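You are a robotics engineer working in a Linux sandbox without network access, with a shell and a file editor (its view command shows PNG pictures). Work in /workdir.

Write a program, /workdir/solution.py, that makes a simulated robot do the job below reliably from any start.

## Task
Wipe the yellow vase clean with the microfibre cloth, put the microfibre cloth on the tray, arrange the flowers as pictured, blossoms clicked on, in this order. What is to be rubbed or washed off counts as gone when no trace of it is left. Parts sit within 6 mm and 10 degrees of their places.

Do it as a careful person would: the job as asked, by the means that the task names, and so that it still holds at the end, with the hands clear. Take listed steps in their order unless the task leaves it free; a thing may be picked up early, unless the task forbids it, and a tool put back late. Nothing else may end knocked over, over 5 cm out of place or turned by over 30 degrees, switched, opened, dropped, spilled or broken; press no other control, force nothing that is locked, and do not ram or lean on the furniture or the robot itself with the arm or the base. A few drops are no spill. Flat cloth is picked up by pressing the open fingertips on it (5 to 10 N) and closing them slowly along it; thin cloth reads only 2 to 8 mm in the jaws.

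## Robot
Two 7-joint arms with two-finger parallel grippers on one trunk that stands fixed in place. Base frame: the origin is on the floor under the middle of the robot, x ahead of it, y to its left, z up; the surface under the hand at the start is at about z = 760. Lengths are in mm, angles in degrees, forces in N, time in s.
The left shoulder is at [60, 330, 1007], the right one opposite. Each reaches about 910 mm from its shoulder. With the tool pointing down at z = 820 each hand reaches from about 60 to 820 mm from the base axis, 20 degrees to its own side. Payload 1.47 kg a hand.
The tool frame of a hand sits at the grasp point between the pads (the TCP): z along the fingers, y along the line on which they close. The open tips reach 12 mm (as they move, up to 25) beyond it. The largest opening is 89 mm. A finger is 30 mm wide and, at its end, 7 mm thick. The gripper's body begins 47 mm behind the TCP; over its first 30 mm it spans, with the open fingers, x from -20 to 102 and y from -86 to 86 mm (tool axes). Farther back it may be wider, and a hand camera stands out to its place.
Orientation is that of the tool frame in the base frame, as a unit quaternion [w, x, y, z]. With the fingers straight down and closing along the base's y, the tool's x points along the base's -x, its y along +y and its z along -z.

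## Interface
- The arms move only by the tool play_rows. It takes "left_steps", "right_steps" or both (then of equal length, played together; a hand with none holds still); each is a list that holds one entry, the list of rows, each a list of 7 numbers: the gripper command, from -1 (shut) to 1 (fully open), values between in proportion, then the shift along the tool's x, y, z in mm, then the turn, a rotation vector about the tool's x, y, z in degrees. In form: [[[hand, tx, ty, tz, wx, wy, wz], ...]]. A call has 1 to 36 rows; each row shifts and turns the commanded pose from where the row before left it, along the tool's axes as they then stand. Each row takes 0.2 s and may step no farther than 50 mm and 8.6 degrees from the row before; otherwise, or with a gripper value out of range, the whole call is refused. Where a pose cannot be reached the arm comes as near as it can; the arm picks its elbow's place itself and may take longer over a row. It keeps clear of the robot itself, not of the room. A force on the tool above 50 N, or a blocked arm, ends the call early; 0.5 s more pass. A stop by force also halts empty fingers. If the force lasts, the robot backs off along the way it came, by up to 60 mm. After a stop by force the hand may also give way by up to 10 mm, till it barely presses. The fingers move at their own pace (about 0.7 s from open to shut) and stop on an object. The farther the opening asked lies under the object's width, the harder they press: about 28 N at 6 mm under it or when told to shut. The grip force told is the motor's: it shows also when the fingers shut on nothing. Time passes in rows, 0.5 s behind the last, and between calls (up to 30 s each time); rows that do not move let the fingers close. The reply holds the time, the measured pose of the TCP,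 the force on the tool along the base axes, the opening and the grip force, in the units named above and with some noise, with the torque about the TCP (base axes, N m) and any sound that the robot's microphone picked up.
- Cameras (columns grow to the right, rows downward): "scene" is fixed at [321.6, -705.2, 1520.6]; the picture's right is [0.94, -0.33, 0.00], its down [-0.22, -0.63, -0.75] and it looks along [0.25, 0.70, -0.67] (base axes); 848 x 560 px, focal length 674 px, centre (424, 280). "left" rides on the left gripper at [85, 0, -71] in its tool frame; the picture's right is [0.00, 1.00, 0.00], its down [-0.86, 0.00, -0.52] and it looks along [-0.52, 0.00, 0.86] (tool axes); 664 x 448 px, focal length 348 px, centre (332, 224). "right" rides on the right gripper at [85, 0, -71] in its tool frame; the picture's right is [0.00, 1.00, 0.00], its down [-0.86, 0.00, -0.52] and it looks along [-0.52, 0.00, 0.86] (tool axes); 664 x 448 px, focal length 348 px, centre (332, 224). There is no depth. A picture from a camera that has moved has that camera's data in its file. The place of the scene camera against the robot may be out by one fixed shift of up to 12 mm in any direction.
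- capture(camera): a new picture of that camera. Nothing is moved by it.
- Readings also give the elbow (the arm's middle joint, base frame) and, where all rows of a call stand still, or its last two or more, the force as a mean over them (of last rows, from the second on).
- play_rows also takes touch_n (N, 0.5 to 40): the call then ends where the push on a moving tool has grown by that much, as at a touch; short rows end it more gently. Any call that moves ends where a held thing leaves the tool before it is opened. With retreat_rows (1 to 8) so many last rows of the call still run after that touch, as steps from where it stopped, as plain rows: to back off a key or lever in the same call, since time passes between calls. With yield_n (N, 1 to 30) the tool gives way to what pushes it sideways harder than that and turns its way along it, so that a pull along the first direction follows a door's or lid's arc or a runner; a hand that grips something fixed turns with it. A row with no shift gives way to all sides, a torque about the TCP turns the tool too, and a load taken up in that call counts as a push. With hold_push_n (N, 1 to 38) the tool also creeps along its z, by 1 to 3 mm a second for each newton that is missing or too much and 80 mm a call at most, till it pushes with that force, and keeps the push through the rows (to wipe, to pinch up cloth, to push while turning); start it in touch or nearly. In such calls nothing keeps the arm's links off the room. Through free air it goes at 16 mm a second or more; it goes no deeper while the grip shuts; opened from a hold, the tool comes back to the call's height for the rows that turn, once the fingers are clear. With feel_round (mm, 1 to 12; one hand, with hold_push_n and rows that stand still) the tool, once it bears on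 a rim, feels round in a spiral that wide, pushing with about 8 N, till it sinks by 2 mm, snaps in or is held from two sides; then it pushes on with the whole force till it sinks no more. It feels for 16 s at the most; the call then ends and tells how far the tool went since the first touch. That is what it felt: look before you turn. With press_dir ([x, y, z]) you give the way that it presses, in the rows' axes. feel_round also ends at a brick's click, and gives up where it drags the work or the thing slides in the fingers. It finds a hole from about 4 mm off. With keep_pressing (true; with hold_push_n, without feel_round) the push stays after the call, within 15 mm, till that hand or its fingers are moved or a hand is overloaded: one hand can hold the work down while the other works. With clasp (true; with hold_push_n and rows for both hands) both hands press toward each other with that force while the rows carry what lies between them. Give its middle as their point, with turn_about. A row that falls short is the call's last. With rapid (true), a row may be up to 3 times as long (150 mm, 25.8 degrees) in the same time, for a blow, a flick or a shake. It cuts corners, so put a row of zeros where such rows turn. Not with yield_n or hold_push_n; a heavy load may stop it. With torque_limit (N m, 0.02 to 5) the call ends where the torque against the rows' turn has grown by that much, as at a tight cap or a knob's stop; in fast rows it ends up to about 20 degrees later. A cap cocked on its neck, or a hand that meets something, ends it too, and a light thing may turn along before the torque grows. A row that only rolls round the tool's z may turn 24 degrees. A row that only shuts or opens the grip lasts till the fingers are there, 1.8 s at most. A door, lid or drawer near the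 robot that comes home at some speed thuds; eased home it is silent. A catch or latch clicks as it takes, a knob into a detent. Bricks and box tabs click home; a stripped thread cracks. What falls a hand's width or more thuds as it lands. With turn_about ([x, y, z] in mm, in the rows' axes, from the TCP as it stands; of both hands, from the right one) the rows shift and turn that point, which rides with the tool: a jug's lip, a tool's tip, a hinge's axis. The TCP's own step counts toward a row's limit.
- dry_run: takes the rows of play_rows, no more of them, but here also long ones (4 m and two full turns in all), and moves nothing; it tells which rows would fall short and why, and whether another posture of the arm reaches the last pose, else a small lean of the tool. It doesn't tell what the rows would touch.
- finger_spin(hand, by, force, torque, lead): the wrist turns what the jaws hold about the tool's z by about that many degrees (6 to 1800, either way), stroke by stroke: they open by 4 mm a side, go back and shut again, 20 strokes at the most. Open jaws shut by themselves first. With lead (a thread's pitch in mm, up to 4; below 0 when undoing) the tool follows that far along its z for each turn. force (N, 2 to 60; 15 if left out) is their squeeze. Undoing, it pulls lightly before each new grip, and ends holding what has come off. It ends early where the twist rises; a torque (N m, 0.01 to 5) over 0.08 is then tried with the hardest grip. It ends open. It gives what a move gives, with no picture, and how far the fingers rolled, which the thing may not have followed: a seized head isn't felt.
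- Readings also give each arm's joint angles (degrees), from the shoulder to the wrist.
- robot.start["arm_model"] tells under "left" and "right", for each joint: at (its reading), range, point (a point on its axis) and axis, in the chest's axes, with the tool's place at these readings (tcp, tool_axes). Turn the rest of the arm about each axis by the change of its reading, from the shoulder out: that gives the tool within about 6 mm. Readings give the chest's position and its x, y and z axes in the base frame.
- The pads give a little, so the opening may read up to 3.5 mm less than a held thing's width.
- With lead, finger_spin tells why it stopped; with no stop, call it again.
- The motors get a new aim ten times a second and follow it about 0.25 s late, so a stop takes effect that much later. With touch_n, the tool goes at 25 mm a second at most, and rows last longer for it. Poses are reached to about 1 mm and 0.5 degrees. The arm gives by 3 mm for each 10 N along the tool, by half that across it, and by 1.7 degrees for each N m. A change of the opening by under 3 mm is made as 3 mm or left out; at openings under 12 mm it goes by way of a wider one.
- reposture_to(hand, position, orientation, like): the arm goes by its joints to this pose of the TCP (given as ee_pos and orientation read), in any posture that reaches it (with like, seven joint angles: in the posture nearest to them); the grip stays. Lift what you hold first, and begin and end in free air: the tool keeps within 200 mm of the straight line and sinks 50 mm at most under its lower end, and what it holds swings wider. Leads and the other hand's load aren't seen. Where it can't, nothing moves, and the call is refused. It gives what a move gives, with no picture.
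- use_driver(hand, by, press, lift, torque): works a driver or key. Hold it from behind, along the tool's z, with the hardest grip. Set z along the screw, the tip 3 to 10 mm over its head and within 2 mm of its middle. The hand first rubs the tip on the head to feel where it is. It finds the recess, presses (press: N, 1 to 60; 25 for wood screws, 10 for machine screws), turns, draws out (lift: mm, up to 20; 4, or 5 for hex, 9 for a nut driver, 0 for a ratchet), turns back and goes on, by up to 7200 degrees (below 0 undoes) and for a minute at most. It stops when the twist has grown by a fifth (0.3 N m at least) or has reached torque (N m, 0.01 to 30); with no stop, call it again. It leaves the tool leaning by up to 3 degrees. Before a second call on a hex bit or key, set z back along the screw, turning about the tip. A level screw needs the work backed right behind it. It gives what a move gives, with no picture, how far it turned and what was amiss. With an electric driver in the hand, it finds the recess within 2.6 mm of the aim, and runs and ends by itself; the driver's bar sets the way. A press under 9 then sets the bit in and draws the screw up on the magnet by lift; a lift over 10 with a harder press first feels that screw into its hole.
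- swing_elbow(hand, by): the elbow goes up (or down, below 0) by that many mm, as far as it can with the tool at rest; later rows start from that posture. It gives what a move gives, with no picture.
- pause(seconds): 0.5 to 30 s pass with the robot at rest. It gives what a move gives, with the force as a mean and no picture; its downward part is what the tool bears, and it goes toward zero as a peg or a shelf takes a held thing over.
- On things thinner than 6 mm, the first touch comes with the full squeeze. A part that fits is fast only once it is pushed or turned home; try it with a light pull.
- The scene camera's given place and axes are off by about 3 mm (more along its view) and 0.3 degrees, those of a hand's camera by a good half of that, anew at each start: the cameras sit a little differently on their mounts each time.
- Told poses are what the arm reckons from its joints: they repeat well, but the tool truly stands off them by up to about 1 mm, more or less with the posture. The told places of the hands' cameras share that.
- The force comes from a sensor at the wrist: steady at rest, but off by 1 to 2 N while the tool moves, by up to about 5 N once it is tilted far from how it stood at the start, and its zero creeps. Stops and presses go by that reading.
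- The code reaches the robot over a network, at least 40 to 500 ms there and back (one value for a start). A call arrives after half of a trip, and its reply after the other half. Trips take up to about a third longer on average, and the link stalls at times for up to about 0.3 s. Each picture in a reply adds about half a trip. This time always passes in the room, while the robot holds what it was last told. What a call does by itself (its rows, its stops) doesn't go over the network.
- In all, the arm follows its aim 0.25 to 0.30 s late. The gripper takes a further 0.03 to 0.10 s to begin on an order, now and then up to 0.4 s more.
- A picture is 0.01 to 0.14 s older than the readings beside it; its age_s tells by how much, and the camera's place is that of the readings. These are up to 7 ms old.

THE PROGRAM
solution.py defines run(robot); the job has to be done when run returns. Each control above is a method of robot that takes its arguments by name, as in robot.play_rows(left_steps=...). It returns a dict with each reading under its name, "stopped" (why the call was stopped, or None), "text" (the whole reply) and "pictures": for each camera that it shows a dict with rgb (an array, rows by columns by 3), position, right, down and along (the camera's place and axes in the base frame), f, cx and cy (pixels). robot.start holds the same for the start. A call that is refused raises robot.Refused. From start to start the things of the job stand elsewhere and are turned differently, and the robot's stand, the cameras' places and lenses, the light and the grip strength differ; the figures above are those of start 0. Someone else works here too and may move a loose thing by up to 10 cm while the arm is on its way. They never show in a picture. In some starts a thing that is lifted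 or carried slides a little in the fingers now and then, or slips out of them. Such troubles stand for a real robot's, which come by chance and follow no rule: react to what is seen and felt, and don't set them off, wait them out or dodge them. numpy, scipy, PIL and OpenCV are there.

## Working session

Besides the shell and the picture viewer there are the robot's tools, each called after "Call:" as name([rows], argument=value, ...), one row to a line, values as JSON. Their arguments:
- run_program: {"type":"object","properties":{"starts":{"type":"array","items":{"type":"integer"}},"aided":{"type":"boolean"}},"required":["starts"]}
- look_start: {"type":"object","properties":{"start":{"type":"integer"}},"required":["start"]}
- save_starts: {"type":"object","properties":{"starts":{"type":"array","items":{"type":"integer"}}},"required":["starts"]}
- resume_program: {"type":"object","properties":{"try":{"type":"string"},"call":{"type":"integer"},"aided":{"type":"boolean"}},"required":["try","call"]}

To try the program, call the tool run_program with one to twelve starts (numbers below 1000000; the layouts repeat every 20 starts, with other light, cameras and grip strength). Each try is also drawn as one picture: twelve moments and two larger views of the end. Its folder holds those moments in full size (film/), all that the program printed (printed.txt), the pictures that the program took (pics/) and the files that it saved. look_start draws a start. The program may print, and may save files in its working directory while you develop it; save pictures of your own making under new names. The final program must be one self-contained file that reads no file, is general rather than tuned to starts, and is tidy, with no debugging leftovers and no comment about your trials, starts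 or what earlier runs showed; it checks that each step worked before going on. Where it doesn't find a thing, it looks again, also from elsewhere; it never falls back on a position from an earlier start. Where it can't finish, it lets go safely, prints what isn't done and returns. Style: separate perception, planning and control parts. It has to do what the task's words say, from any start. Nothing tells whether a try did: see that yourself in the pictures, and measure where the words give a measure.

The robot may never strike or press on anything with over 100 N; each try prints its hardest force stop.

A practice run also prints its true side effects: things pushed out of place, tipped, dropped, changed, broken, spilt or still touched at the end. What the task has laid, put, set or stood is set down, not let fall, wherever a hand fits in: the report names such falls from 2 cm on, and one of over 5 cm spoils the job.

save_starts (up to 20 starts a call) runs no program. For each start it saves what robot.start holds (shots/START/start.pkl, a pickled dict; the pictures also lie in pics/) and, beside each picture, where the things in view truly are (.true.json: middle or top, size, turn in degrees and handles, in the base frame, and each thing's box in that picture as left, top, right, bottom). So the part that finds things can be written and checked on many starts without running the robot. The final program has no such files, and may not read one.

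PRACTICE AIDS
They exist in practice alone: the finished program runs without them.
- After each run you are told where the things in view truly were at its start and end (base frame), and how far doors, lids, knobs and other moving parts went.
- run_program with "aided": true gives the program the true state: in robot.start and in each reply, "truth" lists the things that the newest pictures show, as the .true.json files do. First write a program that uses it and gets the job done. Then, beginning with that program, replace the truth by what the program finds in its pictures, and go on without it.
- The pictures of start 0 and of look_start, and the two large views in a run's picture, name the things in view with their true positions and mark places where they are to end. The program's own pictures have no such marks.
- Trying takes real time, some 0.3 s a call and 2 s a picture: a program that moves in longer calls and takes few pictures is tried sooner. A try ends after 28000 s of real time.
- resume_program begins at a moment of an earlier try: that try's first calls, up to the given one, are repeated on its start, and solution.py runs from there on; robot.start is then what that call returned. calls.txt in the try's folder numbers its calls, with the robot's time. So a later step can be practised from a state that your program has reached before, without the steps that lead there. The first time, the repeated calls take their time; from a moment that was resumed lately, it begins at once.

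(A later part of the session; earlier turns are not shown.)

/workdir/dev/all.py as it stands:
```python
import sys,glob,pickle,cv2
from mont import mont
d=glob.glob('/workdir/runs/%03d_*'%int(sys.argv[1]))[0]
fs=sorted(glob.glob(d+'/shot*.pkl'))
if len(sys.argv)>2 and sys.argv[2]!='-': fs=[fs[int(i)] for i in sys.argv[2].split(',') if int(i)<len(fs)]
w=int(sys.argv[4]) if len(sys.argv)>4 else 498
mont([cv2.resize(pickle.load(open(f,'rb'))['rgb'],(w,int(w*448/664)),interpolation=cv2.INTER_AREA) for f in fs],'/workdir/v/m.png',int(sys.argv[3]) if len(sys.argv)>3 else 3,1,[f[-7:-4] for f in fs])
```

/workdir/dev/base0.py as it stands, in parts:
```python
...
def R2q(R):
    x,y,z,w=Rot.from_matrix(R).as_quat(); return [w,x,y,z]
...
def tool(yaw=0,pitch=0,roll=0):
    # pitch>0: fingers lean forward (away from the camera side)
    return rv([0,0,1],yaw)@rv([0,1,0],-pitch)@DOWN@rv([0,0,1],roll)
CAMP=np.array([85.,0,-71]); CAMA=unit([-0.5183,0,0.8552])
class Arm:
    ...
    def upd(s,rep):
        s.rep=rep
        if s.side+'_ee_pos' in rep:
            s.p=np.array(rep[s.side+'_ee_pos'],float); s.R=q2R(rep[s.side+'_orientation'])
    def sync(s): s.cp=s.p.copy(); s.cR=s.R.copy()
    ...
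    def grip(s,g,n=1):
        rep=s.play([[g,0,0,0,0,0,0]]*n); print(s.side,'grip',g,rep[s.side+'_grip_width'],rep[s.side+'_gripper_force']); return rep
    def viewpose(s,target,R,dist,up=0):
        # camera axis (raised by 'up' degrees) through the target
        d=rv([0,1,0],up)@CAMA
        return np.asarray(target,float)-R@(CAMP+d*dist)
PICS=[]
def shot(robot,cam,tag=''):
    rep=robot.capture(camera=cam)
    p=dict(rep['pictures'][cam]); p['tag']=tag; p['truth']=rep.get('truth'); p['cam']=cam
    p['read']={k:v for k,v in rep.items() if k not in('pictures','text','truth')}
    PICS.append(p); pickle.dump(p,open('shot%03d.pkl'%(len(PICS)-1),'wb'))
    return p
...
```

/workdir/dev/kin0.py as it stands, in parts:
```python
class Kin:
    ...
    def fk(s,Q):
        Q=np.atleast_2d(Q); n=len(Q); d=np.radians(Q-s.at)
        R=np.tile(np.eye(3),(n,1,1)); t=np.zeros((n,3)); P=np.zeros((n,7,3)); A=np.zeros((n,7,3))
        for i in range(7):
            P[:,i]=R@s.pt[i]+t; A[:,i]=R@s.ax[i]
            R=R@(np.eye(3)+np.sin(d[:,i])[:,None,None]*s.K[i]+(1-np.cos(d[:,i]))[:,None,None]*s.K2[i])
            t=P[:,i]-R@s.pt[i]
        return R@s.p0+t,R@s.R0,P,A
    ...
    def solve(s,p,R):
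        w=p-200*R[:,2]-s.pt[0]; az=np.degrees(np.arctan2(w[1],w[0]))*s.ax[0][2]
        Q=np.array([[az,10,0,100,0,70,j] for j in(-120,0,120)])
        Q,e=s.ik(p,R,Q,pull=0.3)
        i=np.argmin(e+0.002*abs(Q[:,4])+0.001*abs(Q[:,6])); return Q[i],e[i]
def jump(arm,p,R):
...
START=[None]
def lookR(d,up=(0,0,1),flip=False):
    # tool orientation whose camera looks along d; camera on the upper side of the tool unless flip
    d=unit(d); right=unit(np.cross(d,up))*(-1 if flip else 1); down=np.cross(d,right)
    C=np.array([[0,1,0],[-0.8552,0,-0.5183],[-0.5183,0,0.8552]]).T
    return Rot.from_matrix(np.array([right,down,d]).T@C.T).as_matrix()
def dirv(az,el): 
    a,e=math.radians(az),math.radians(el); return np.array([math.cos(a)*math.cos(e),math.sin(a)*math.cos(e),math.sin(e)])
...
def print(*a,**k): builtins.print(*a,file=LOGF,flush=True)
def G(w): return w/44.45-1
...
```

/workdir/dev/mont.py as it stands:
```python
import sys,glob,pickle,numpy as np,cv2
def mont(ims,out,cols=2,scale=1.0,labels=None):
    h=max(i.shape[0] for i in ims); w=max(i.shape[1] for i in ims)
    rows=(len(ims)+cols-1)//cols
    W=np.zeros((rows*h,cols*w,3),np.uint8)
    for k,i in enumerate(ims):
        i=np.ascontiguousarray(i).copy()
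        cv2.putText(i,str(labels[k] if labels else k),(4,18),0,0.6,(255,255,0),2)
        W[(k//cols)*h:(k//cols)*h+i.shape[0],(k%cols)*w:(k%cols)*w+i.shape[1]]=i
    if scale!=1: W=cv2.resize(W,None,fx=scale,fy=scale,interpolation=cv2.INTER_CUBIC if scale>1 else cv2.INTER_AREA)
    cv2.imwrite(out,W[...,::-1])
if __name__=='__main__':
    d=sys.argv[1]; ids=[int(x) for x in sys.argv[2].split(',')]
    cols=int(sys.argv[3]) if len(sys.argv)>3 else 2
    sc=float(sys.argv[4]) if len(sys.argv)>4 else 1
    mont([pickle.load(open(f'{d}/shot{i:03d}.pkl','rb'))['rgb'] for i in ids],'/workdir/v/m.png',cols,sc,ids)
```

```bash
cd /workdir/dev; cat ../runs/010_start16/log.txt | cut -c1-420; python3 all.py 10 - 3 520
```

```text
right go [ 433.4  135.1 1077.6] err 1.0 0.1 F [-0.4, 0.0, -0.1] w 32.8 t 70.2 q [38.5, 27.4, 19.5, 63.5, -8.9, 90.4, 159.1]
   T [('sprig', [433.0, 135.0, 967.0], -90.0, 2), ('white', [434.0, 135.0, 1055.0], 77.0, 0)] [ 433.4  134.8 1076.6]
  stopped stopped in row 12 (right hand): the force on the tool changed by as much as was asked; the commanded pose now lies on the row's line, as far along as the tool got
right go [ 433.4  134.8 1046.6] err 13.3 0.0 F [-0.2, -0.1, 0.8] w 32.8 t 73.4 q [38.1, 26.5, 19.4, 67.8, -8.6, 87.0, 159.2]
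   >> {'ee_pos': [432.8, 135.4, 1059.9], 'wrist_force': [-0.2, -0.1, 0.8], 'grip_width': 32.8, 'gripper_force': 21.7} {'time_s': 73.4}
   >> {'ee_pos': [439.2, 136.0, 1059.1], 'wrist_force': [-0.6, -0.1, 7.9], 'grip_width': 32.8, 'gripper_force': 22.3} {'time_s': 90.7, 'the right tool went since the first touch': [6.0, -0.5, -0.2]}
84, 0.002]
right_wrist_force: [-0.6, -0.1, 7.9]
right_mean force: [-0.39, -0.13, 7.88]
right_moment: [0.01, 0.01, 0.0]
right_grip_width: 32.8
right_gripper_force: 22.3
right_joint angles: [38.3, 27.0, 18.5, 67.1, -8.3, 86.5, 158.6]
right_elbow: [189.0, -207.0, 1245.8]
right joints allow a turn about the tool's z of: [20.0, -350.0]
the right tool went since the first touch: [6.0, -0.5, -0.2]
chest position: [-0.0, 0.1, 1007.0]
chest axes: [[1.0, 0.0, 0.0001], [0.0, 1.0, 0.0], [-0.0001, 0.0, 1.0]]
   T [('sprig', [436.0, 135.0, 966.0], -87.0, 4), ('white', [439.0, 136.0, 1037.0], 77.0, 0)] [ 439.2  136.  1059.1]
   resync [ 0.3 -1.2 -7.4]
right go [ 439.2  136.  1071.1] err 7.5 0.8 F [-0.2, 0.2, 0.0] w 32.8 t 91.9 q [39.0, 28.5, 18.3, 63.7, -8.6, 89.6, 158.6]
   T [('sprig', [431.0, 133.0, 967.0], -87.0, 3), ('white', [439.0, 134.0, 1042.0], 77.0, 1)] [ 439.5  134.8 1063.7]
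right go [ 433.   135.  1064.9] err 0.6 0.1 F [0.1, 0.0, -0.2] w 32.8 t 92.9 q [38.9, 26.6, 18.5, 66.4, -8.4, 88.1, 159.1]
  stopped stopped in row 5 (right hand): the force on the tool changed by as much as was asked; the commanded pose now lies on the row's line, as far along as the tool got
right go [ 433.   135.  1048.9] err 10.7 0.1 F [0.0, 0.1, 0.5] w 32.8 t 94.6 q [38.8, 26.3, 18.4, 67.9, -8.3, 86.9, 159.1]
   >> {'ee_pos': [432.4, 135.5, 1059.6], 'wrist_force': [0.0, 0.1, 0.5], 'grip_width': 32.8, 'gripper_force': 22.2} {'time_s': 94.6}
probe 0 0 -0.3000000000001819
right go [ 432.4  135.5 1065.6] err 0.3 0.6 F [-0.6, 0.2, -0.2] w 32.8 t 95.5 q [38.7, 26.0, 18.5, 67.5, -8.0, 87.1, 158.5]
right go [ 431.5  135.  1064.9] err 0.7 0.7 F [-0.2, 0.1, 0.7] w 32.8 t 96.7 q [38.6, 25.8, 18.5, 67.9, -8.0, 86.9, 158.5]
  stopped stopped in row 5 (right hand): the force on the tool changed by as much as was asked; the commanded pose now lies on the row's line, as far along as the tool got
right go [ 431.5  135.  1048.9] err 10.6 0.6 F [-0.4, 0.4, 0.4] w 32.8 t 98.2 q [38.5, 25.6, 18.4, 69.1, -7.9, 85.9, 158.5]
   >> {'ee_pos': [432.1, 134.8, 1059.5], 'wrist_force': [-0.4, 0.4, 0.4], 'grip_width': 32.8, 'gripper_force': 22.0} {'time_s': 98.2}
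probe -1.5 0 -0.40000000000009095
right go [ 432.1  134.8 1065.5] err 0.4 0.1 F [-0.2, 0.0, -0.5] w 32.8 t 99.1 q [39.1, 26.4, 18.2, 66.8, -8.2, 87.9, 159.1]
right go [ 433.   133.5 1064.9] err 0.8 0.1 F [-0.3, 0.4, 0.0] w 32.8 t 100.0 q [38.9, 26.2, 18.2, 67.2, -8.2, 87.7, 158.9]
  stopped stopped in row 5 (right hand): the force on the tool changed by as much as was asked; the commanded pose now lies on the row's line, as far along as the tool got
right go [ 433.   133.5 1048.9] err 10.7 0.1 F [-0.4, 0.2, 0.8] w 32.8 t 101.6 q [38.9, 26.0, 18.1, 68.3, -8.1, 86.8, 159.0]
   >> {'ee_pos': [432.4, 134.0, 1059.6], 'wrist_force': [-0.4, 0.2, 0.8], 'grip_width': 32.8, 'gripper_force': 21.9} {'time_s': 101.6}
probe 0 -1.5 -0.3000000000001819
right go [ 432.4  134.  1065.6] err 1.0 0.4 F [-0.3, 0.4, -0.8] w 32.8 t 102.5 q [38.9, 26.6, 18.1, 66.5, -7.8, 88.3, 158.8]
right go [ 434.5  135.  1064.9] err 0.7 0.4 F [0.1, 0.2, 0.0] w 32.8 t 103.3 q [38.9, 27.1, 18.1, 65.7, -7.9, 88.5, 158.6]
  stopped stopped in row 5 (right hand): the force on the tool changed by as much as was asked; the commanded pose now lies on the row's line, as far along as the tool got
right go [ 434.5  135.  1048.9] err 10.6 0.4 F [-0.1, 0.3, 0.7] w 32.8 t 105.0 q [38.9, 26.9, 18.0, 66.9, -7.8, 87.5, 158.7]
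   >> {'ee_pos': [435.1, 134.6, 1059.5], 'wrist_force': [-0.1, 0.3, 0.7], 'grip_width': 32.8, 'gripper_force': 22.3} {'time_s': 105.0}
probe 1.5 0 -0.40000000000009095
right go [ 435.1  134.6 1065.5] err 0.3 0.3 F [-0.1, 0.3, -0.3] w 32.8 t 105.8 q [39.2, 26.9, 17.9, 66.0, -8.2, 88.3, 158.8]
right go [ 433.   136.5 1064.9] err 0.4 0.1 F [0.0, 0.2, 0.2] w 32.8 t 106.7 q [39.4, 26.8, 17.9, 66.1, -8.2, 88.1, 159.0]
  stopped stopped in row 5 (right hand): the force on the tool changed by as much as was asked; the commanded pose now lies on the row's line, as far along as the tool got
right go [ 433.   136.5 1048.9] err 10.5 0.1 F [-0.3, 0.0, 0.6] w 32.8 t 108.4 q [39.3, 26.6, 17.9, 67.4, -8.1, 87.1, 159.1]
   >> {'ee_pos': [432.8, 136.4, 1059.4], 'wrist_force': [-0.3, 0.0, 0.6], 'grip_width': 32.8, 'gripper_force': 21.7} {'time_s': 108.4}
probe 0 1.5 -0.5
right go [ 432.8  136.4 1065.4] err 0.2 0.1 F [-0.4, -0.2, -0.2] w 32.8 t 109.2 q [39.5, 26.9, 17.8, 66.0, -8.2, 88.2, 159.0]
right go [ 430.   135.  1064.9] err 0.3 0.1 F [-0.6, 0.2, 0.2] w 32.8 t 110.2 q [39.4, 26.0, 17.9, 67.4, -7.9, 87.7, 159.2]
  stopped stopped in row 8 (right hand): the force on the tool changed by as much as was asked; the commanded pose now lies on the row's line, as far along as the tool got
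right go [ 430.   135.  1048.9] err 3.7 0.1 F [-0.1, 0.1, 0.9] w 32.8 t 112.6 q [39.1, 25.6, 17.7, 70.1, -7.8, 85.4, 159.1]
   >> {'ee_pos': [430.4, 135.0, 1052.6], 'wrist_force': [-0.1, 0.1, 0.9], 'grip_width': 32.8, 'gripper_force': 21.5} {'time_s': 112.6}
probe -3 0 -7.300000000000182
   T [('sprig', [431.0, 133.0, 967.0], -87.0, 2), ('white', [431.0, 135.0, 1031.0], 79.0, 2)] [ 430.4  135.  1052.6]
   >> {'ee_pos': [430.8, 135.5, 1051.5], 'wrist_force': [0.0, -0.1, 4.4], 'grip_width': 32.8, 'gripper_force': 21.9} {'time_s': 114.7}
5 -8.400000000000091 lbow: [182.9, -209.9, 1250.1]
right joints allow a turn about the tool's z of: [20.0, -350.0]
chest position: [-0.0, 0.1, 1007.0]
chest axes: [[1.0, 0.0, 0.0001], [0.0, 1.0, 0.0], [-0.0001, 0.0, 1.0]]
   >> {'ee_pos': [431.0, 136.3, 1051.1], 'wrist_force': [-0.2, -0.1, 10.3], 'grip_width': 32.8, 'gripper_force': 21.0} {'time_s': 116.5}
10 -8.800000000000182 lbow: [181.9, -211.0, 1250.9]
right joints allow a turn about the tool's z of: [20.0, -350.0]
chest position: [-0.0, 0.1, 1007.0]
chest axes: [[1.0, 0.0, 0.0001], [0.0, 1.0, 0.0], [-0.0001, 0.0, 1.0]]
   >> {'ee_pos': [430.5, 136.5, 1050.0], 'wrist_force': [0.1, 0.3, 14.5], 'grip_width': 32.8, 'gripper_force': 21.1} {'time_s': 118.4, 'heard': 'snap'}
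15 -9.900000000000091 0, 1251.9]
right joints allow a turn about the tool's z of: [20.0, -350.0]
chest position: [-0.1, 0.1, 1007.0]
chest axes: [[1.0, 0.0, 0.0002], [0.0, 1.0, 0.0001], [-0.0002, -0.0001, 1.0]]
heard: snap
   >> {'ee_pos': [430.7, 137.8, 1049.7], 'wrist_force': [-0.2, 0.9, 20.1], 'grip_width': 32.8, 'gripper_force': 22.0} {'time_s': 120.2}
20 -10.200000000000045 180.1, -213.1, 1253.0]
right joints allow a turn about the tool's z of: [20.0, -360.0]
chest position: [-0.2, 0.0, 1007.0]
chest axes: [[1.0, 0.0, 0.0003], [0.0, 1.0, 0.0001], [-0.0003, -0.0001, 1.0]]
   >> {'ee_pos': [430.3, 138.2, 1041.7], 'wrist_force': [-0.2, 1.3, 20.0], 'grip_width': 32.8, 'gripper_force': 21.2} {'time_s': 122.1}
25 -18.200000000000045 178.8, -213.9, 1254.1]
right joints allow a turn about the tool's z of: [20.0, -360.0]
chest position: [-0.2, 0.0, 1007.0]
chest axes: [[1.0, 0.0, 0.0003], [0.0, 1.0, 0.0001], [-0.0003, -0.0001, 1.0]]
   >> {'ee_pos': [429.7, 137.0, 1017.4], 'wrist_force': [-2.5, 0.1, 12.8], 'grip_width': 30.4, 'gripper_force': 10.1} {'time_s': 124.8}
30 -42.500000000000114 179.8, -215.0, 1253.9]
right joints allow a turn about the tool's z of: [20.0, -360.0]
chest position: [-0.0, 0.0, 1007.0]
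chest axes: [[1.0, 0.0, 0.0001], [0.0, 1.0, 0.0001], [-0.0001, -0.0001, 1.0]]
   T [('sprig', [432.0, 135.0, 967.0], -69.0, 3), ('white', [430.0, 140.0, 1029.0], 96.0, 3)] [ 429.7  137.  1017.4]
right grip 0.12485939257592804 51.2 0.1
   resync [ 0.9 -1.  -9.9]
right go [ 429.3  137.8 1077.7] err 10.0 0.7 F [-0.1, 0.1, -0.5] w 50.4 t 127.7 q [40.0, 26.0, 17.2, 66.9, -7.6, 87.7, 158.7]
   T [('sprig', [433.0, 134.0, 985.0], -75.0, 9), ('white', [424.0, 139.0, 1047.0], 91.0, 9)] [ 430.2  136.8 1067.8]
```

```bash
cd /workdir/dev; cat > e9.py <<'E'
def camdown(arm,x,y,z,az,el=90):
    R=lookR(dirv(az,-el),up=dirv(az,90-el))
    p=np.array([x,y,z],float)-R@CAMP
    if jump(arm,p,R) is not None: return shot(arm.r,arm.side)
def run(robot):
    t0=time.time(); print('T0',t0)
    START[0]=robot.start; pickle.dump({k:v for k,v in robot.start.items()},open('start.pkl','wb'))
    r=Arm(robot,'right'); l=Arm(robot,'left')
    camdown(l,400,330,1200,-10); camdown(l,640,300,1200,-10); camdown(l,640,80,1200,-20); camdown(l,380,110,1200,-30)
    jump(l,[300,420,1150],tool(0,0,180))
    camdown(r,330,-80,1200,30); camdown(r,580,-110,1200,20);  camdown(r,580,-340,1200,0); camdown(r,330,-320,1200,0)
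    shot(robot,'scene')
    print('T1',time.time())
E
cat base0.py kin0.py am.py e9.py > ../solution.py
```

```text
(no output)
```

Call:
run_program(starts=[1,2,3], aided=true)

```text
start 1: the program ran to its end; ended at 25 s after 18 calls; force stops 0; side effects: none; picture: runs/011_start1/film.png
truly, at the start (base frame, mm): microfibre cloth middle [770.0, 241.0, 775.0], its own corners [[716.0, 306.0, 768.0], [713.0, 297.0, 774.0], [705.0, 295.0, 780.0], [722.0, 306.0, 785.0]], 27% lying open; yellow vase middle [541.0, 154.0, 832.0], turned -95.0 degrees; tray top [805.0, 206.0, 765.0], turned -92.0 degrees; stem holder middle [458.0, -224.0, 794.0], turned -99.0 degrees; sprig middle [529.0, -32.0, 785.0], turned 154.0 degrees; sprig middle [650.0, -123.0, 788.0], turned 174.0 degrees; sprig middle [678.0, -225.0, 771.0], turned -47.0 degrees; sprig middle [631.0, -228.0, 774.0], turned -41.0 degrees; sprig middle [414.0, 61.0, 782.0], turned 89.0 degrees; white blossom middle [453.0, -10.0, 783.0], turned -156.0 degrees; pink blossom middle [559.0, 33.0, 771.0], turned 58.0 degrees; pink blossom middle [429.0, 109.0, 771.0], turned 2.0 degrees; pink blossom middle [380.0, -109.0, 771.0], turned -156.0 degrees; pink blossom middle [367.0, 46.0, 771.0], turned -73.0 degrees; flower stand middle [540.0, -90.0, 780.0], turned -90.0 degrees
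truly, at the end (base frame, mm): microfibre cloth middle [770.0, 241.0, 775.0], its own corners [[716.0, 306.0, 768.0], [713.0, 297.0, 774.0], [705.0, 295.0, 780.0], [722.0, 306.0, 785.0]], 27% lying open; yellow vase middle [541.0, 154.0, 832.0], turned -95.0 degrees; tray top [805.0, 206.0, 765.0], turned -92.0 degrees; stem holder middle [458.0, -224.0, 794.0], turned -99.0 degrees; sprig middle [529.0, -32.0, 785.0], turned 154.0 degrees; sprig middle [650.0, -123.0, 788.0], turned 174.0 degrees; sprig middle [678.0, -225.0, 771.0], turned -47.0 degrees; sprig middle [631.0, -228.0, 774.0], turned -41.0 degrees; sprig middle [414.0, 61.0, 782.0], turned 89.0 degrees; white blossom middle [453.0, -10.0, 783.0], turned -156.0 degrees; pink blossom middle [559.0, 33.0, 771.0], turned 58.0 degrees; pink blossom middle [429.0, 109.0, 771.0], turned 2.0 degrees; pink blossom middle [380.0, -109.0, 771.0], turned -156.0 degrees; pink blossom middle [367.0, 46.0, 771.0], turned -73.0 degrees

start 2: the program ran to its end; ended at 28 s after 18 calls; force stops 0; side effects: none; picture: runs/011_start2/film.png
truly, at the start (base frame, mm): microfibre cloth middle [678.0, 249.0, 775.0], its own corners [[622.0, 312.0, 768.0], [619.0, 303.0, 774.0], [611.0, 301.0, 780.0], [627.0, 313.0, 785.0]], 28% lying open; yellow vase middle [432.0, 212.0, 832.0], turned -101.0 degrees; tray top [714.0, 215.0, 765.0], turned -90.0 degrees; stem holder middle [284.0, -107.0, 788.0], turned 51.0 degrees; sprig middle [318.0, 85.0, 776.0], turned 131.0 degrees; sprig middle [398.0, -182.0, 777.0], turned -136.0 degrees; sprig middle [571.0, -174.0, 771.0], turned 119.0 degrees; sprig middle [554.0, 173.0, 788.0], turned 66.0 degrees; sprig middle [424.0, -179.0, 791.0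], turned -78.0 degrees; white blossom middle [297.0, 2.0, 769.0], turned -91.0 degrees; pink blossom middle [269.0, 58.0, 769.0], turned -128.0 degrees; pink blossom middle [431.0, -71.0, 783.0], turned -166.0 degrees; pink blossom middle [292.0, 150.0, 771.0], turned 157.0 degrees; pink blossom middle [500.0, -30.0, 783.0], turned -53.0 degrees; flower stand middle [440.0, -40.0, 780.0], turned -90.0 degrees; oleander posy leaflet middle [724.0, -176.0, 893.0], turned -91.0 degrees
truly, at the end (base frame, mm): microfibre cloth middle [678.0, 249.0, 775.0], its own corners [[622.0, 312.0, 768.0], [619.0, 303.0, 774.0], [611.0, 301.0, 780.0], [627.0, 313.0, 785.0]], 28% lying open; yellow vase middle [432.0, 212.0, 832.0], turned -101.0 degrees; tray top [714.0, 215.0, 765.0], turned -90.0 degrees; stem holder middle [284.0, -107.0, 788.0], turned 51.0 degrees; sprig middle [318.0, 85.0, 776.0], turned 131.0 degrees; sprig middle [398.0, -182.0, 777.0], turned -136.0 degrees; sprig middle [571.0, -174.0, 771.0], turned 119.0 degrees; sprig middle [554.0, 173.0, 788.0], turned 66.0 degrees; sprig middle [424.0, -179.0, 791.0], turned -78.0 degrees; white blossom middle [297.0, 2.0, 769.0], turned -91.0 degrees; pink blossom middle [269.0, 58.0, 769.0], turned -128.0 degrees; pink blossom middle [431.0, -71.0, 783.0], turned -166.0 degrees; pink blossom middle [292.0, 150.0, 771.0], turned 157.0 degrees; pink blossom middle [500.0, -30.0, 783.0], turned -53.0 degrees
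truly, parts that move: nozzle turns from 0 (shut) to 90 (open) degrees: 0 at the start, 0 to 0 on the way, 0 at the end

start 3: the program ran to its end; ended at 21 s after 18 calls; force stops 0; side effects: none; picture: runs/011_start3/film.png
truly, at the start (base frame, mm): microfibre cloth middle [707.0, 73.0, 775.0], its own corners [[651.0, 137.0, 768.0], [649.0, 127.0, 774.0], [641.0, 125.0, 780.0], [657.0, 137.0, 785.0]], 27% lying open; yellow vase middle [469.0, 7.0, 832.0], turned -78.0 degrees; tray top [743.0, 39.0, 765.0], turned -90.0 degrees; stem holder middle [394.0, -324.0, 800.0], turned 106.0 degrees; sprig middle [532.0, -133.0, 793.0], turned -44.0 degrees; sprig middle [505.0, -439.0, 773.0], turned -54.0 degrees; sprig middle [617.0, -109.0, 775.0], turned 66.0 degrees; sprig middle [472.0, -307.0, 785.0], turned 47.0 degrees; sprig middle [368.0, -69.0, 772.0], turned 27.0 degrees; white blossom middle [522.0, -125.0, 772.0], turned -116.0 degrees; pink blossom middle [373.0, 2.0, 771.0], turned -79.0 degrees; pink blossom middle [325.0, -143.0, 771.0], turned 60.0 degrees; pink blossom middle [538.0, -240.0, 783.0], turned 112.0 degrees; pink blossom middle [448.0, -365.0, 771.0], turned 4.0 degrees; flower stand middle [490.0, -240.0, 780.0], turned -90.0 degrees
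truly, at the end (base frame, mm): microfibre cloth middle [707.0, 73.0, 775.0], its own corners [[651.0, 137.0, 768.0], [649.0, 127.0, 774.0], [641.0, 125.0, 780.0], [657.0, 137.0, 785.0]], 27% lying open; yellow vase middle [469.0, 7.0, 832.0], turned -78.0 degrees; tray top [743.0, 39.0, 765.0], turned -90.0 degrees; stem holder middle [394.0, -324.0, 800.0], turned 106.0 degrees; sprig middle [532.0, -133.0, 793.0], turned -44.0 degrees; sprig middle [505.0, -439.0, 773.0], turned -54.0 degrees; sprig middle [617.0, -109.0, 775.0], turned 66.0 degrees; sprig middle [472.0, -307.0, 785.0], turned 47.0 degrees; sprig middle [368.0, -69.0, 772.0], turned 27.0 degrees; white blossom middle [522.0, -125.0, 772.0], turned -116.0 degrees; pink blossom middle [373.0, 2.0, 771.0], turned -79.0 degrees; pink blossom middle [325.0, -143.0, 771.0], turned 60.0 degrees; pink blossom middle [538.0, -240.0, 783.0], turned 112.0 degrees; pink blossom middle [448.0, -365.0, 771.0], turned 4.0 degrees; flower stand middle [490.0, -240.0, 780.0], turned -90.0 degrees
truly, parts that move: nozzle turns from 0 (shut) to 90 (open) degrees: 0 at the start, 0 to 0 on the way, 0 at the end
```

```bash
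cd /workdir/runs; ls; grep -h "^T" 01[123]*/log.txt; cat 011*/log.txt | cut -c1-250
```

```text
002_start0
003_start16
004_start16
005_start16
006_start16
007_start16
008_start16
009_start16
010_start16
011_start1
011_start2
011_start3
T0 1798192675.067531
T1 1798192722.240426
T0 1798192677.990418
T1 1798192729.9927237
T0 1798192677.3919423
T1 1798192720.2851174
T0 1798192675.067531
left jump [ 364.7  336.2 1095.2] err 0.6 like [  0. -61.  -4. 152.   3.  59. -14.] e 0.0 got [0.8, -60.7, -4.9, 151.5, 2.7, 58.6, -13.5] t 3.5 real 5.1 None
left jump [ 604.7  306.2 1095.2] err 0.6 like [  2.  -9.  -1. 118.   7.  41. -13.] e 0.0 got [3.3, -9.4, -1.9, 118.2, 6.1, 40.4, -12.0] t 5.9 real 3.1 None
left jump [ 606.3   92.3 1095.2] err 1.2 like [ 24.   0.  -0. 108.  -3.  41.   6.] e 0.0 got [12.9, 0.3, 11.3, 107.7, -3.3, 41.0, 6.1] t 7.6 real 2.3 None
left jump [ 348.9  127.9 1095.2] err 0.6 like [ 34. -50.   2. 147.  -1.  51.   6.] e 0.0 got [32.9, -50.0, 3.1, 147.6, -1.1, 51.1, 6.0] t 9.9 real 2.9 None
left jump [ 300.  420. 1150.] err 0.7 like [-20. -39.  -0. 120.  -0.  99. -20.] e 0.0 got [-19.1, -39.4, -0.9, 120.4, -0.4, 99.0, -19.9] t 12.2 real 2.9 None
right jump [ 298.9  -97.9 1095.2] err 0.3 like [ 43. -54.   5. 149.  -6.  55.  19.] e 0.0 got [43.4, -53.5, 4.6, 148.7, -6.3, 55.0, 19.2] t 16.2 real 5.9 None
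right jump [ 546.3 -122.3 1095.2] err 0.8 like [ 23. -13.   0. 121.  -3.  40.   5.] e 0.0 got [23.3, -12.8, 0.4, 121.8, -2.8, 39.8, 5.2] t 19.1 real 3.9 None
right jump [ 544.1 -340.  1095.2] err 1.5 like [ -1. -21.  -0. 129.   1.  41.  -2.] e 0.0 got [-1.0, -21.7, -0.5, 129.7, 1.4, 40.8, -2.5] t 20.9 real 2.3 None
right jump [ 294.1 -320.  1095.2] err 0.5 like [  3. -78.   1. 156.  -1.  71.   3.] e 0.0 got [2.7, -78.4, 0.9, 156.0, -0.8, 71.1, 3.1] t 24.1 real 4.1 None
T1 1798192722.240426
T0 1798192677.990418
left jump [ 364.7  336.2 1095.2] err 0.5 like [  0. -61.  -4. 152.   3.  59. -14.] e 0.0 got [-0.2, -60.6, -4.2, 151.5, 3.7, 58.6, -14.4] t 3.5 real 4.9 None
left jump [ 604.7  306.2 1095.2] err 0.5 like [  2.  -9.  -1. 118.   7.  41. -13.] e 0.0 got [3.6, -9.4, -2.2, 118.2, 6.3, 40.6, -12.6] t 6.7 real 3.9 None
left jump [ 606.3   92.3 1095.2] err 1.6 like [ 24.   0.  -0. 108.  -3.  41.   6.] e 0.0 got [12.9, -0.1, 11.0, 108.3, -3.0, 40.5, 5.7] t 9.2 real 3.4 None
left jump [ 348.9  127.9 1095.2] err 0.7 like [ 34. -50.   2. 147.  -1.  51.   6.] e 0.0 got [32.9, -49.8, 3.0, 147.6, -1.1, 51.0, 6.0] t 12.2 real 4.1 None
left jump [ 300.  420. 1150.] err 0.6 like [-20. -40.  -0. 120.  -0.  99. -20.] e 0.0 got [-19.2, -39.3, -0.8, 120.3, -0.4, 99.1, -20.0] t 14.4 real 3.1 None
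right jump [ 298.9  -97.9 1095.2] err 0.4 like [ 43. -54.   5. 149.  -6.  55.  19.] e 0.0 got [43.4, -53.6, 4.6, 148.6, -6.0, 55.1, 19.1] t 18.5 real 6.3 None
right jump [ 546.3 -122.3 1095.2] err 1.3 like [ 23. -13.   0. 122.  -3.  40.   5.] e 0.0 got [23.6, -12.7, 0.3, 121.5, -3.2, 40.2, 5.7] t 21.4 real 3.9 None
right jump [ 544.1 -340.  1095.2] err 1.8 like [ -1. -22.  -0. 129.   1.  41.  -2.] e 0.0 got [-0.8, -21.3, -0.3, 129.3, 0.6, 40.8, -1.8] t 23.9 real 3.3 None
right jump [ 294.1 -320.  1095.2] err 0.7 like [  3. -78.   1. 156.  -1.  71.   3.] e 0.0 got [2.7, -78.4, 0.7, 156.1, -0.8, 71.0, 3.0] t 27.0 real 4.6 None
T1 1798192729.9927237
T0 1798192677.3919423
left jump [ 364.7  336.2 1095.2] err 0.4 like [  0. -61.  -4. 151.   3.  59. -14.] e 0.0 got [0.3, -60.6, -4.4, 151.4, 3.2, 58.8, -13.9] t 3.4 real 5.1 None
left jump [ 604.7  306.2 1095.2] err 0.5 like [  2.  -9.  -1. 118.   7.  41. -13.] e 0.0 got [4.1, -9.4, -2.6, 118.2, 6.1, 40.3, -12.0] t 5.6 real 2.9 None
left jump [ 606.3   92.3 1095.2] err 1.3 like [ 24.   0.  -0. 108.  -3.  41.   6.] e 0.0 got [13.5, 0.3, 10.7, 107.8, -3.2, 40.7, 6.1] t 7.2 real 2.2 None
left jump [ 348.9  127.9 1095.2] err 0.7 like [ 34. -50.   2. 147.  -1.  51.   6.] e 0.0 got [32.8, -50.0, 2.9, 147.7, -0.9, 50.9, 5.7] t 9.3 real 2.8 None
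left jump [ 300.  420. 1150.] err 0.4 like [-20. -39.  -0. 120.  -0.  99. -20.] e 0.0 got [-19.2, -39.6, -0.8, 120.6, -0.4, 98.9, -19.8] t 11.3 real 3.0 None
right jump [ 298.9  -97.9 1095.2] err 0.4 like [ 43. -54.   5. 149.  -6.  55.  19.] e 0.0 got [42.9, -53.6, 5.0, 148.8, -5.8, 54.8, 18.8] t 15.3 real 6.5 None
right jump [ 546.3 -122.3 1095.2] err 0.8 like [ 23. -13.   0. 121.  -3.  40.   5.] e 0.0 got [24.2, -12.6, -0.5, 121.4, -3.1, 40.3, 5.6] t 17.3 real 2.7 None
right jump [ 544.1 -340.  1095.2] err 0.9 like [ -1. -21.  -0. 129.   1.  41.  -2.] e 0.0 got [-1.0, -21.5, -0.5, 129.5, 1.2, 40.8, -2.2] t 18.8 real 2.1 None
right jump [ 294.1 -320.  1095.2] err 0.3 like [  3. -78.   1. 156.  -1.  71.   4.] e 0.0 got [2.9, -78.5, 0.8, 156.0, -1.0, 71.2, 3.5] t 21.0 real 3.0 None
T1 1798192720.2851174
```

```bash
cd /workdir/dev; cat > all.py <<'E'
import sys,glob,pickle,cv2
from mont import mont
a=sys.argv[1].split(':')
d=glob.glob('/workdir/runs/%03d_start%s'%(int(a[0]),a[1] if len(a)>1 else '*'))[0]
fs=sorted(glob.glob(d+'/shot*.pkl'))
if len(sys.argv)>2 and sys.argv[2]!='-': fs=[fs[int(i)] for i in sys.argv[2].split(',') if int(i)<len(fs)]
w=int(sys.argv[4]) if len(sys.argv)>4 else 498
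mont([cv2.resize(pickle.load(open(f,'rb'))['rgb'],(w,int(w*448/664)),interpolation=cv2.INTER_AREA) for f in fs],'/workdir/v/m.png',int(sys.argv[3]) if len(sys.argv)>3 else 3,1,[f[-7:-4] for f in fs])
E
python3 all.py 11:2 - 3 664
```

```text
(no output)
```

View /workdir/v/m.png

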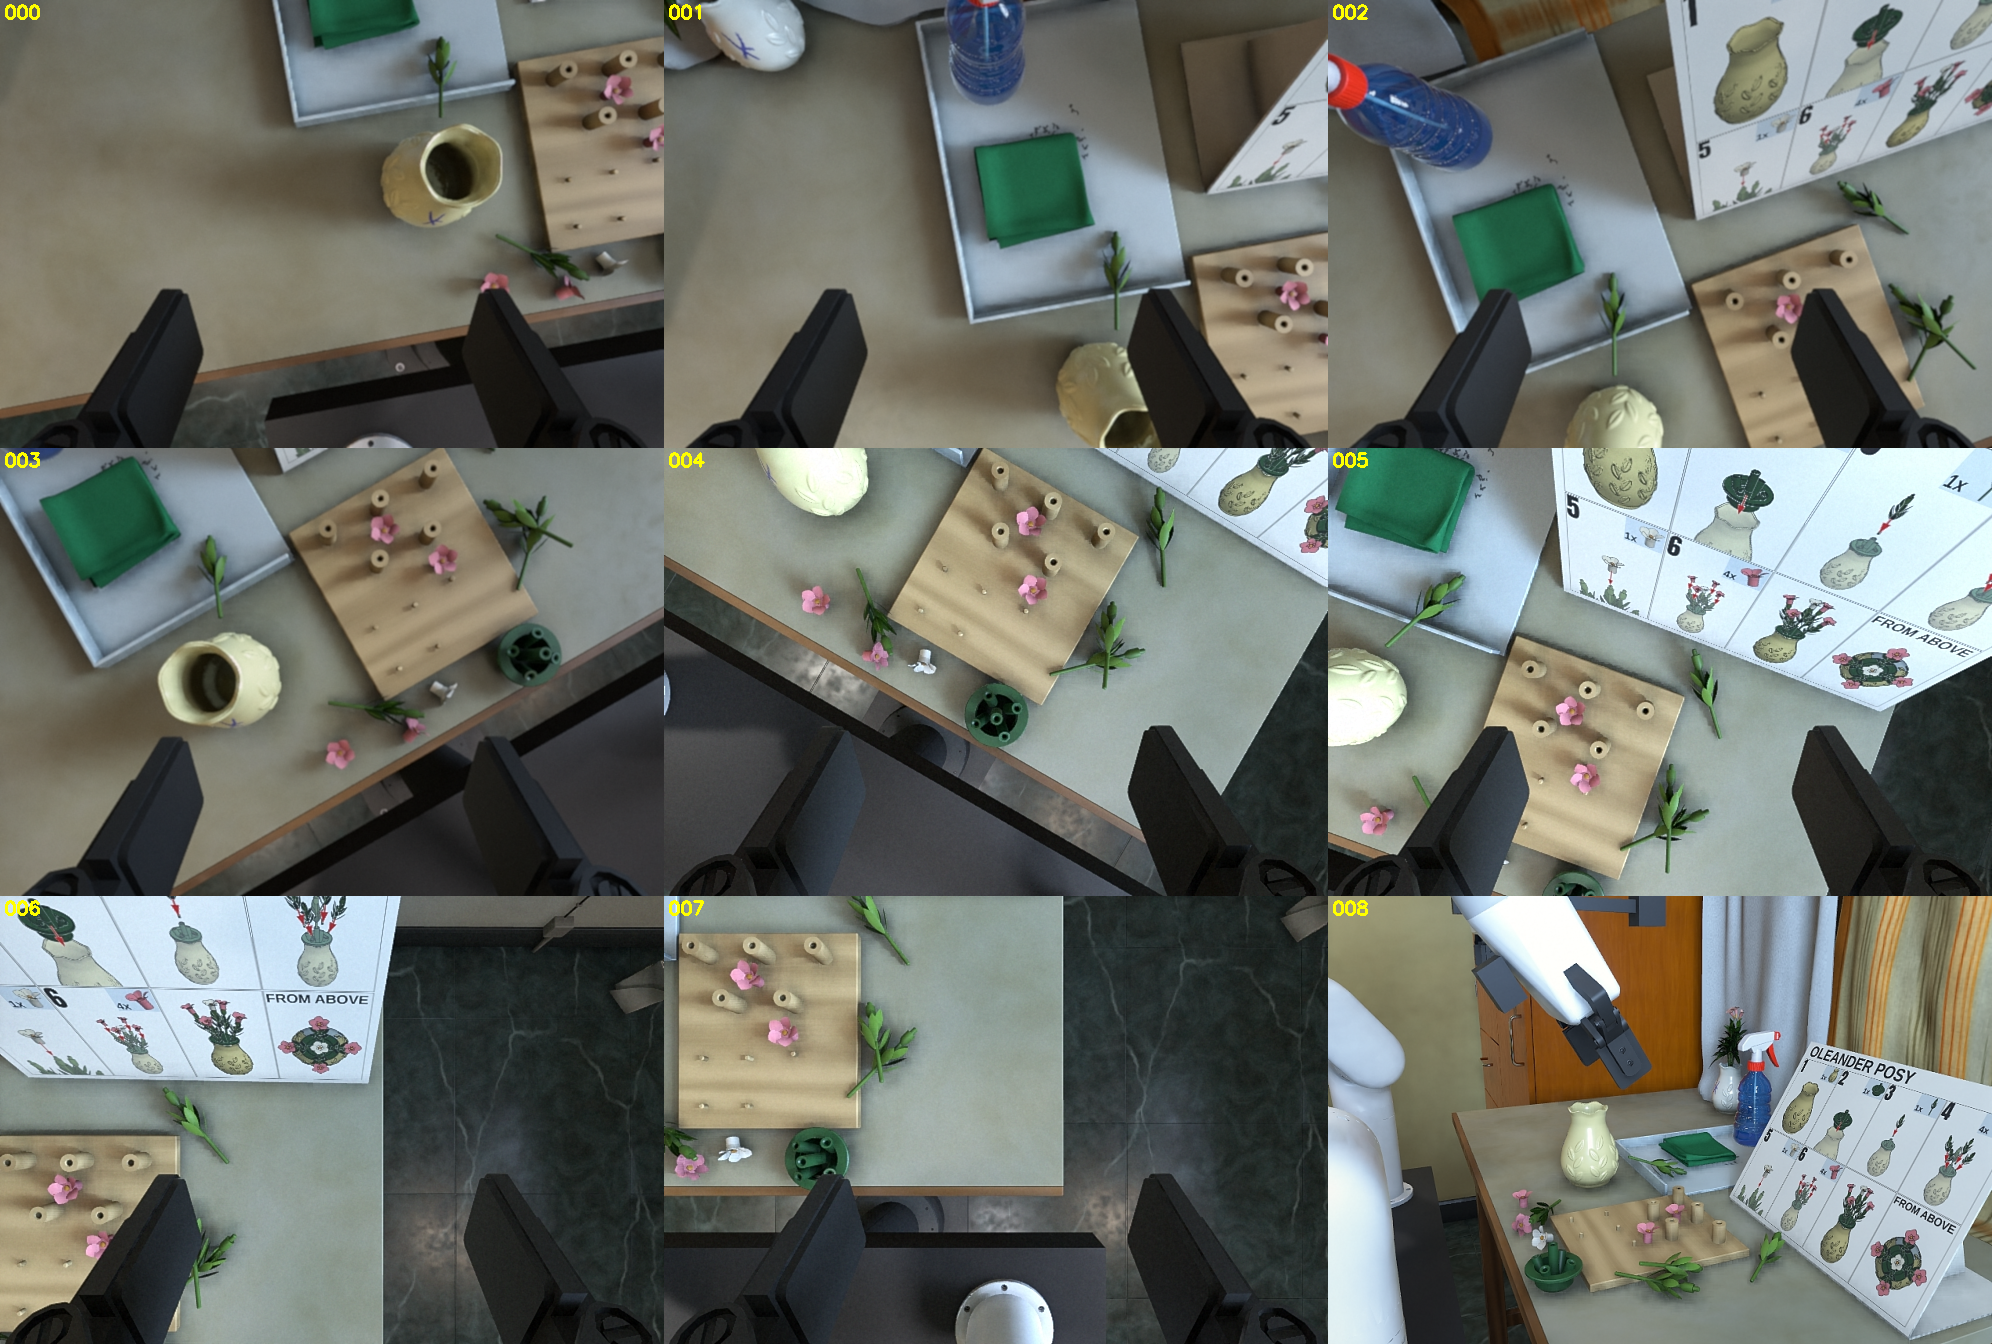

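```bash
cd /workdir/dev; cat > e10.py <<'E'
def sh(robot,cam,arm):
    p=shot(robot,cam); p['arm']={k:v for k,v in arm.rep.items() if k not in ('pictures','truth')}; pickle.dump(p,open('shot%03d.pkl'%(len(PICS)-1),'wb'))
def run(robot):
    START[0]=robot.start; pickle.dump({k:v for k,v in robot.start.items()},open('start.pkl','wb'))
    r=Arm(robot,'right'); l=Arm(robot,'left')
    P=np.array([450,300,1000.])
    jump(l,P,tool(0,0,180))
    R=lookR(dirv(90,0),flip=False); jump(r,r.viewpose(P+[0,0,90],R,420,8),R); sh(robot,'right',l); sh(robot,'scene',l)
    jump(l,P,tool(90,0,180)); sh(robot,'right',l)
    jump(l,P,tool(-90,0,180)); sh(robot,'right',l)
    R=lookR(dirv(90,0),flip=False); jump(r,r.viewpose(P+[0,0,30],R,260,8),R)
    jump(l,P,tool(90,0,180))
    for w in (89,55,30,12,0):
        l.grip(G(w)); sh(robot,'right',l); sh(robot,'left',l)
    jump(l,P,tool(0,0,180)); sh(robot,'right',l)
    R=lookR(dirv(90,10),flip=False); jump(r,r.viewpose([250,330,1150],R,600,8),R); sh(robot,'right',l)
    jump(l,[600,330,900],tool(0,30,180)); sh(robot,'right',l); sh(robot,'scene',l)
E
cat base0.py kin0.py am.py e10.py > ../solution.py
```

```text
(no output)
```

Call:
run_program(starts=[3])

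```text
start 3: the program crashed; ended at 16 s after 11 calls; force stops 0; side effects: none; picture: runs/012_start3/film.png
truly, at the start (base frame, mm): microfibre cloth middle [707.0, 73.0, 775.0], its own corners [[651.0, 137.0, 768.0], [649.0, 127.0, 774.0], [641.0, 125.0, 780.0], [657.0, 137.0, 785.0]], 27% lying open; yellow vase middle [469.0, 7.0, 832.0], turned -78.0 degrees; tray top [743.0, 39.0, 765.0], turned -90.0 degrees; stem holder middle [394.0, -324.0, 800.0], turned 106.0 degrees; sprig middle [532.0, -133.0, 793.0], turned -44.0 degrees; sprig middle [505.0, -439.0, 773.0], turned -54.0 degrees; sprig middle [617.0, -109.0, 775.0], turned 66.0 degrees; sprig middle [472.0, -307.0, 785.0], turned 47.0 degrees; sprig middle [368.0, -69.0, 772.0], turned 27.0 degrees; white blossom middle [522.0, -125.0, 772.0], turned -116.0 degrees; pink blossom middle [373.0, 2.0, 771.0], turned -79.0 degrees; pink blossom middle [325.0, -143.0, 771.0], turned 60.0 degrees; pink blossom middle [538.0, -240.0, 783.0], turned 112.0 degrees; pink blossom middle [448.0, -365.0, 771.0], turned 4.0 degrees; flower stand middle [490.0, -240.0, 780.0], turned -90.0 degrees
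truly, at the end (base frame, mm): microfibre cloth middle [707.0, 73.0, 775.0], its own corners [[651.0, 137.0, 768.0], [649.0, 127.0, 774.0], [641.0, 125.0, 780.0], [657.0, 137.0, 785.0]], 27% lying open; yellow vase middle [469.0, 7.0, 832.0], turned -78.0 degrees; tray top [743.0, 39.0, 765.0], turned -90.0 degrees; stem holder middle [394.0, -324.0, 800.0], turned 106.0 degrees; sprig middle [532.0, -133.0, 793.0], turned -44.0 degrees; sprig middle [505.0, -439.0, 773.0], turned -54.0 degrees; sprig middle [617.0, -109.0, 775.0], turned 66.0 degrees; sprig middle [472.0, -307.0, 785.0], turned 47.0 degrees; sprig middle [368.0, -69.0, 772.0], turned 27.0 degrees; white blossom middle [522.0, -125.0, 772.0], turned -116.0 degrees; pink blossom middle [373.0, 2.0, 771.0], turned -79.0 degrees; pink blossom middle [325.0, -143.0, 771.0], turned 60.0 degrees; pink blossom middle [538.0, -240.0, 783.0], turned 112.0 degrees; pink blossom middle [448.0, -365.0, 771.0], turned 4.0 degrees; flower stand middle [490.0, -240.0, 780.0], turned -90.0 degrees
Traceback (most recent call last):
  File "solution.py", line 157, in run
    l.grip(G(w)); sh(robot,'right',l); sh(robot,'left',l)
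    ~~~~~~^^^^^^
  File "solution.py", line 53, in grip
    rep=s.play([[g,0,0,0,0,0,0]]*n); print(s.side,'grip',g,rep[s.side+'_grip_width'],rep[s.side+'_gripper_force']); return rep
  File "solution.py", line 38, in play
    rep=s.r.play_rows(**{s.side+'_steps':[rows[i:i+36]]},**kw); s.upd(rep)
Refused: 1.0022497187851518 is not a number from -1 to 1
```

```bash
cd /workdir/dev; cut -c1-200 ../runs/012*/log.txt; python3 all.py 12 - 4 498
```

```text
left jump [ 450.  300. 1000.] err 0.4 like [  4. -16.  -0. 128.   0.  68.   4.] e 0.0 got [4.5, -16.1, 0.0, 128.0, -0.1, 68.3, 4.6] t 3.7 real 5.2 None
REFUSED [450.         -11.13804126 995.65480135] [   0.97160865   31.20904914   10.22377985  131.44273418  107.02067087
  111.93522838 -162.06343696] 4.9482008190574e-13 it found no way there; nothing moved
left jump [ 450.  300. 1000.] err 0.5 like [  4. -16.   0. 128.   0.  68.  94.] e 0.0 got [2.9, -16.2, 1.2, 128.1, 0.5, 68.2, 93.8] t 6.8 real 3.6 None
left jump [ 450.  300. 1000.] err 0.4 like [  4. -16.  -0. 128.  -0.  68. -86.] e 0.0 got [5.5, -16.4, -1.0, 128.3, -0.3, 68.0, -85.5] t 11.6 real 5.9 None
REFUSED [450.         147.30486184 957.92241138] [  14.47063093   45.42961299   18.75301632  115.02380523  119.94563348
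   99.50531786 -167.20532089] 4.3091131877019336e-13 it found no way there; nothing moved
left jump [ 450.  300. 1000.] err 0.4 like [  4. -16.   0. 128.   0.  68.  94.] e 0.0 got [1.9, -16.3, 2.2, 128.2, 0.9, 68.1, 93.7] t 16.2 real 5.9 None
```

```bash
cd /workdir/dev; cat > e10.py <<'E'
def sh(robot,cam,arm):
    p=shot(robot,cam); p['arm']={k:v for k,v in arm.rep.items() if k not in ('pictures','truth')}; pickle.dump(p,open('shot%03d.pkl'%(len(PICS)-1),'wb'))
def jump2(arm,p,R,n=3):
    k=Kin(START[0],arm.side); q,e=k.solve(np.asarray(p,float),R); q0=np.array(arm.rep[arm.side+'_joint angles'])
    for i in range(1,n+1):
        qi=q0+(q-q0)*i/n; pi,Ri,_,_=k.fk(qi)
        try: rep=arm.r.reposture_to(hand=arm.side,position=[float(x) for x in pi[0]],orientation=[float(x) for x in R2q(Ri[0])],like=[float(x) for x in qi])
        except arm.r.Refused as ex: print('REFUSED',pi,qi,ex); continue
        arm.upd(rep); arm.sync(); print(arm.side,pi[0].round(),qi.round(),rep[arm.side+'_joint angles'],rep['time_s'])
def run(robot):
    START[0]=robot.start; pickle.dump({k:v for k,v in robot.start.items()},open('start.pkl','wb'))
    r=Arm(robot,'right'); l=Arm(robot,'left')
    P=np.array([450,330,1100.])
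    jump(l,P,tool(0,0,180))
    R=lookR(dirv(90,-5),flip=True); jump2(r,r.viewpose(P+[0,0,90],R,420,8),R); sh(robot,'right',l); sh(robot,'scene',l)
    jump(l,P,tool(90,0,180)); sh(robot,'right',l)
    jump(l,P,tool(-90,0,180)); sh(robot,'right',l)
    jump2(r,r.viewpose(P+[0,0,30],R,280,8),R,1)
    for w in (88.8,55,30,12,0):
        l.grip(G(w)); sh(robot,'right',l); sh(robot,'left',l)
    jump(l,P,tool(0,0,180)); sh(robot,'right',l)
    R=lookR(dirv(90,0),flip=True); jump2(r,r.viewpose([300,330,1150],R,600,8),R); sh(robot,'right',l)
    jump(l,[560,330,900],tool(0,30,180)); sh(robot,'right',l); sh(robot,'scene',l)
E
cat base0.py kin0.py am.py e10.py > ../solution.py
```

```text
(no output)
```

Call:
run_program(starts=[3], aided=true)

```text
start 3: the program ran to its end; ended at 40 s after 35 calls; force stops 0; side effects: none; picture: runs/013_start3/film.png
truly, at the start (base frame, mm): microfibre cloth middle [707.0, 73.0, 775.0], its own corners [[651.0, 137.0, 768.0], [649.0, 127.0, 774.0], [641.0, 125.0, 780.0], [657.0, 137.0, 785.0]], 27% lying open; yellow vase middle [469.0, 7.0, 832.0], turned -78.0 degrees; tray top [743.0, 39.0, 765.0], turned -90.0 degrees; stem holder middle [394.0, -324.0, 800.0], turned 106.0 degrees; sprig middle [532.0, -133.0, 793.0], turned -44.0 degrees; sprig middle [505.0, -439.0, 773.0], turned -54.0 degrees; sprig middle [617.0, -109.0, 775.0], turned 66.0 degrees; sprig middle [472.0, -307.0, 785.0], turned 47.0 degrees; sprig middle [368.0, -69.0, 772.0], turned 27.0 degrees; white blossom middle [522.0, -125.0, 772.0], turned -116.0 degrees; pink blossom middle [373.0, 2.0, 771.0], turned -79.0 degrees; pink blossom middle [325.0, -143.0, 771.0], turned 60.0 degrees; pink blossom middle [538.0, -240.0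, 783.0], turned 112.0 degrees; pink blossom middle [448.0, -365.0, 771.0], turned 4.0 degrees; flower stand middle [490.0, -240.0, 780.0], turned -90.0 degrees
truly, at the end (base frame, mm): microfibre cloth middle [707.0, 73.0, 775.0], its own corners [[651.0, 137.0, 768.0], [649.0, 127.0, 774.0], [641.0, 125.0, 780.0], [657.0, 137.0, 785.0]], 27% lying open; yellow vase middle [469.0, 7.0, 832.0], turned -78.0 degrees; tray top [743.0, 39.0, 765.0], turned -90.0 degrees; stem holder middle [394.0, -324.0, 800.0], turned 106.0 degrees; sprig middle [532.0, -133.0, 793.0], turned -44.0 degrees; sprig middle [505.0, -439.0, 773.0], turned -54.0 degrees; sprig middle [617.0, -109.0, 775.0], turned 66.0 degrees; sprig middle [472.0, -307.0, 785.0], turned 47.0 degrees; sprig middle [368.0, -69.0, 772.0], turned 27.0 degrees; white blossom middle [522.0, -125.0, 772.0], turned -116.0 degrees; pink blossom middle [373.0, 2.0, 771.0], turned -79.0 degrees; pink blossom middle [325.0, -143.0, 771.0], turned 60.0 degrees; pink blossom middle [538.0, -240.0, 783.0], turned 112.0 degrees; pink blossom middle [448.0, -365.0, 771.0], turned 4.0 degrees; tray middle [743.0, 39.0, 772.0], turned -90.0 degrees; spray bottle middle [859.0, 100.0, 853.0], turned -178.0 degrees
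```

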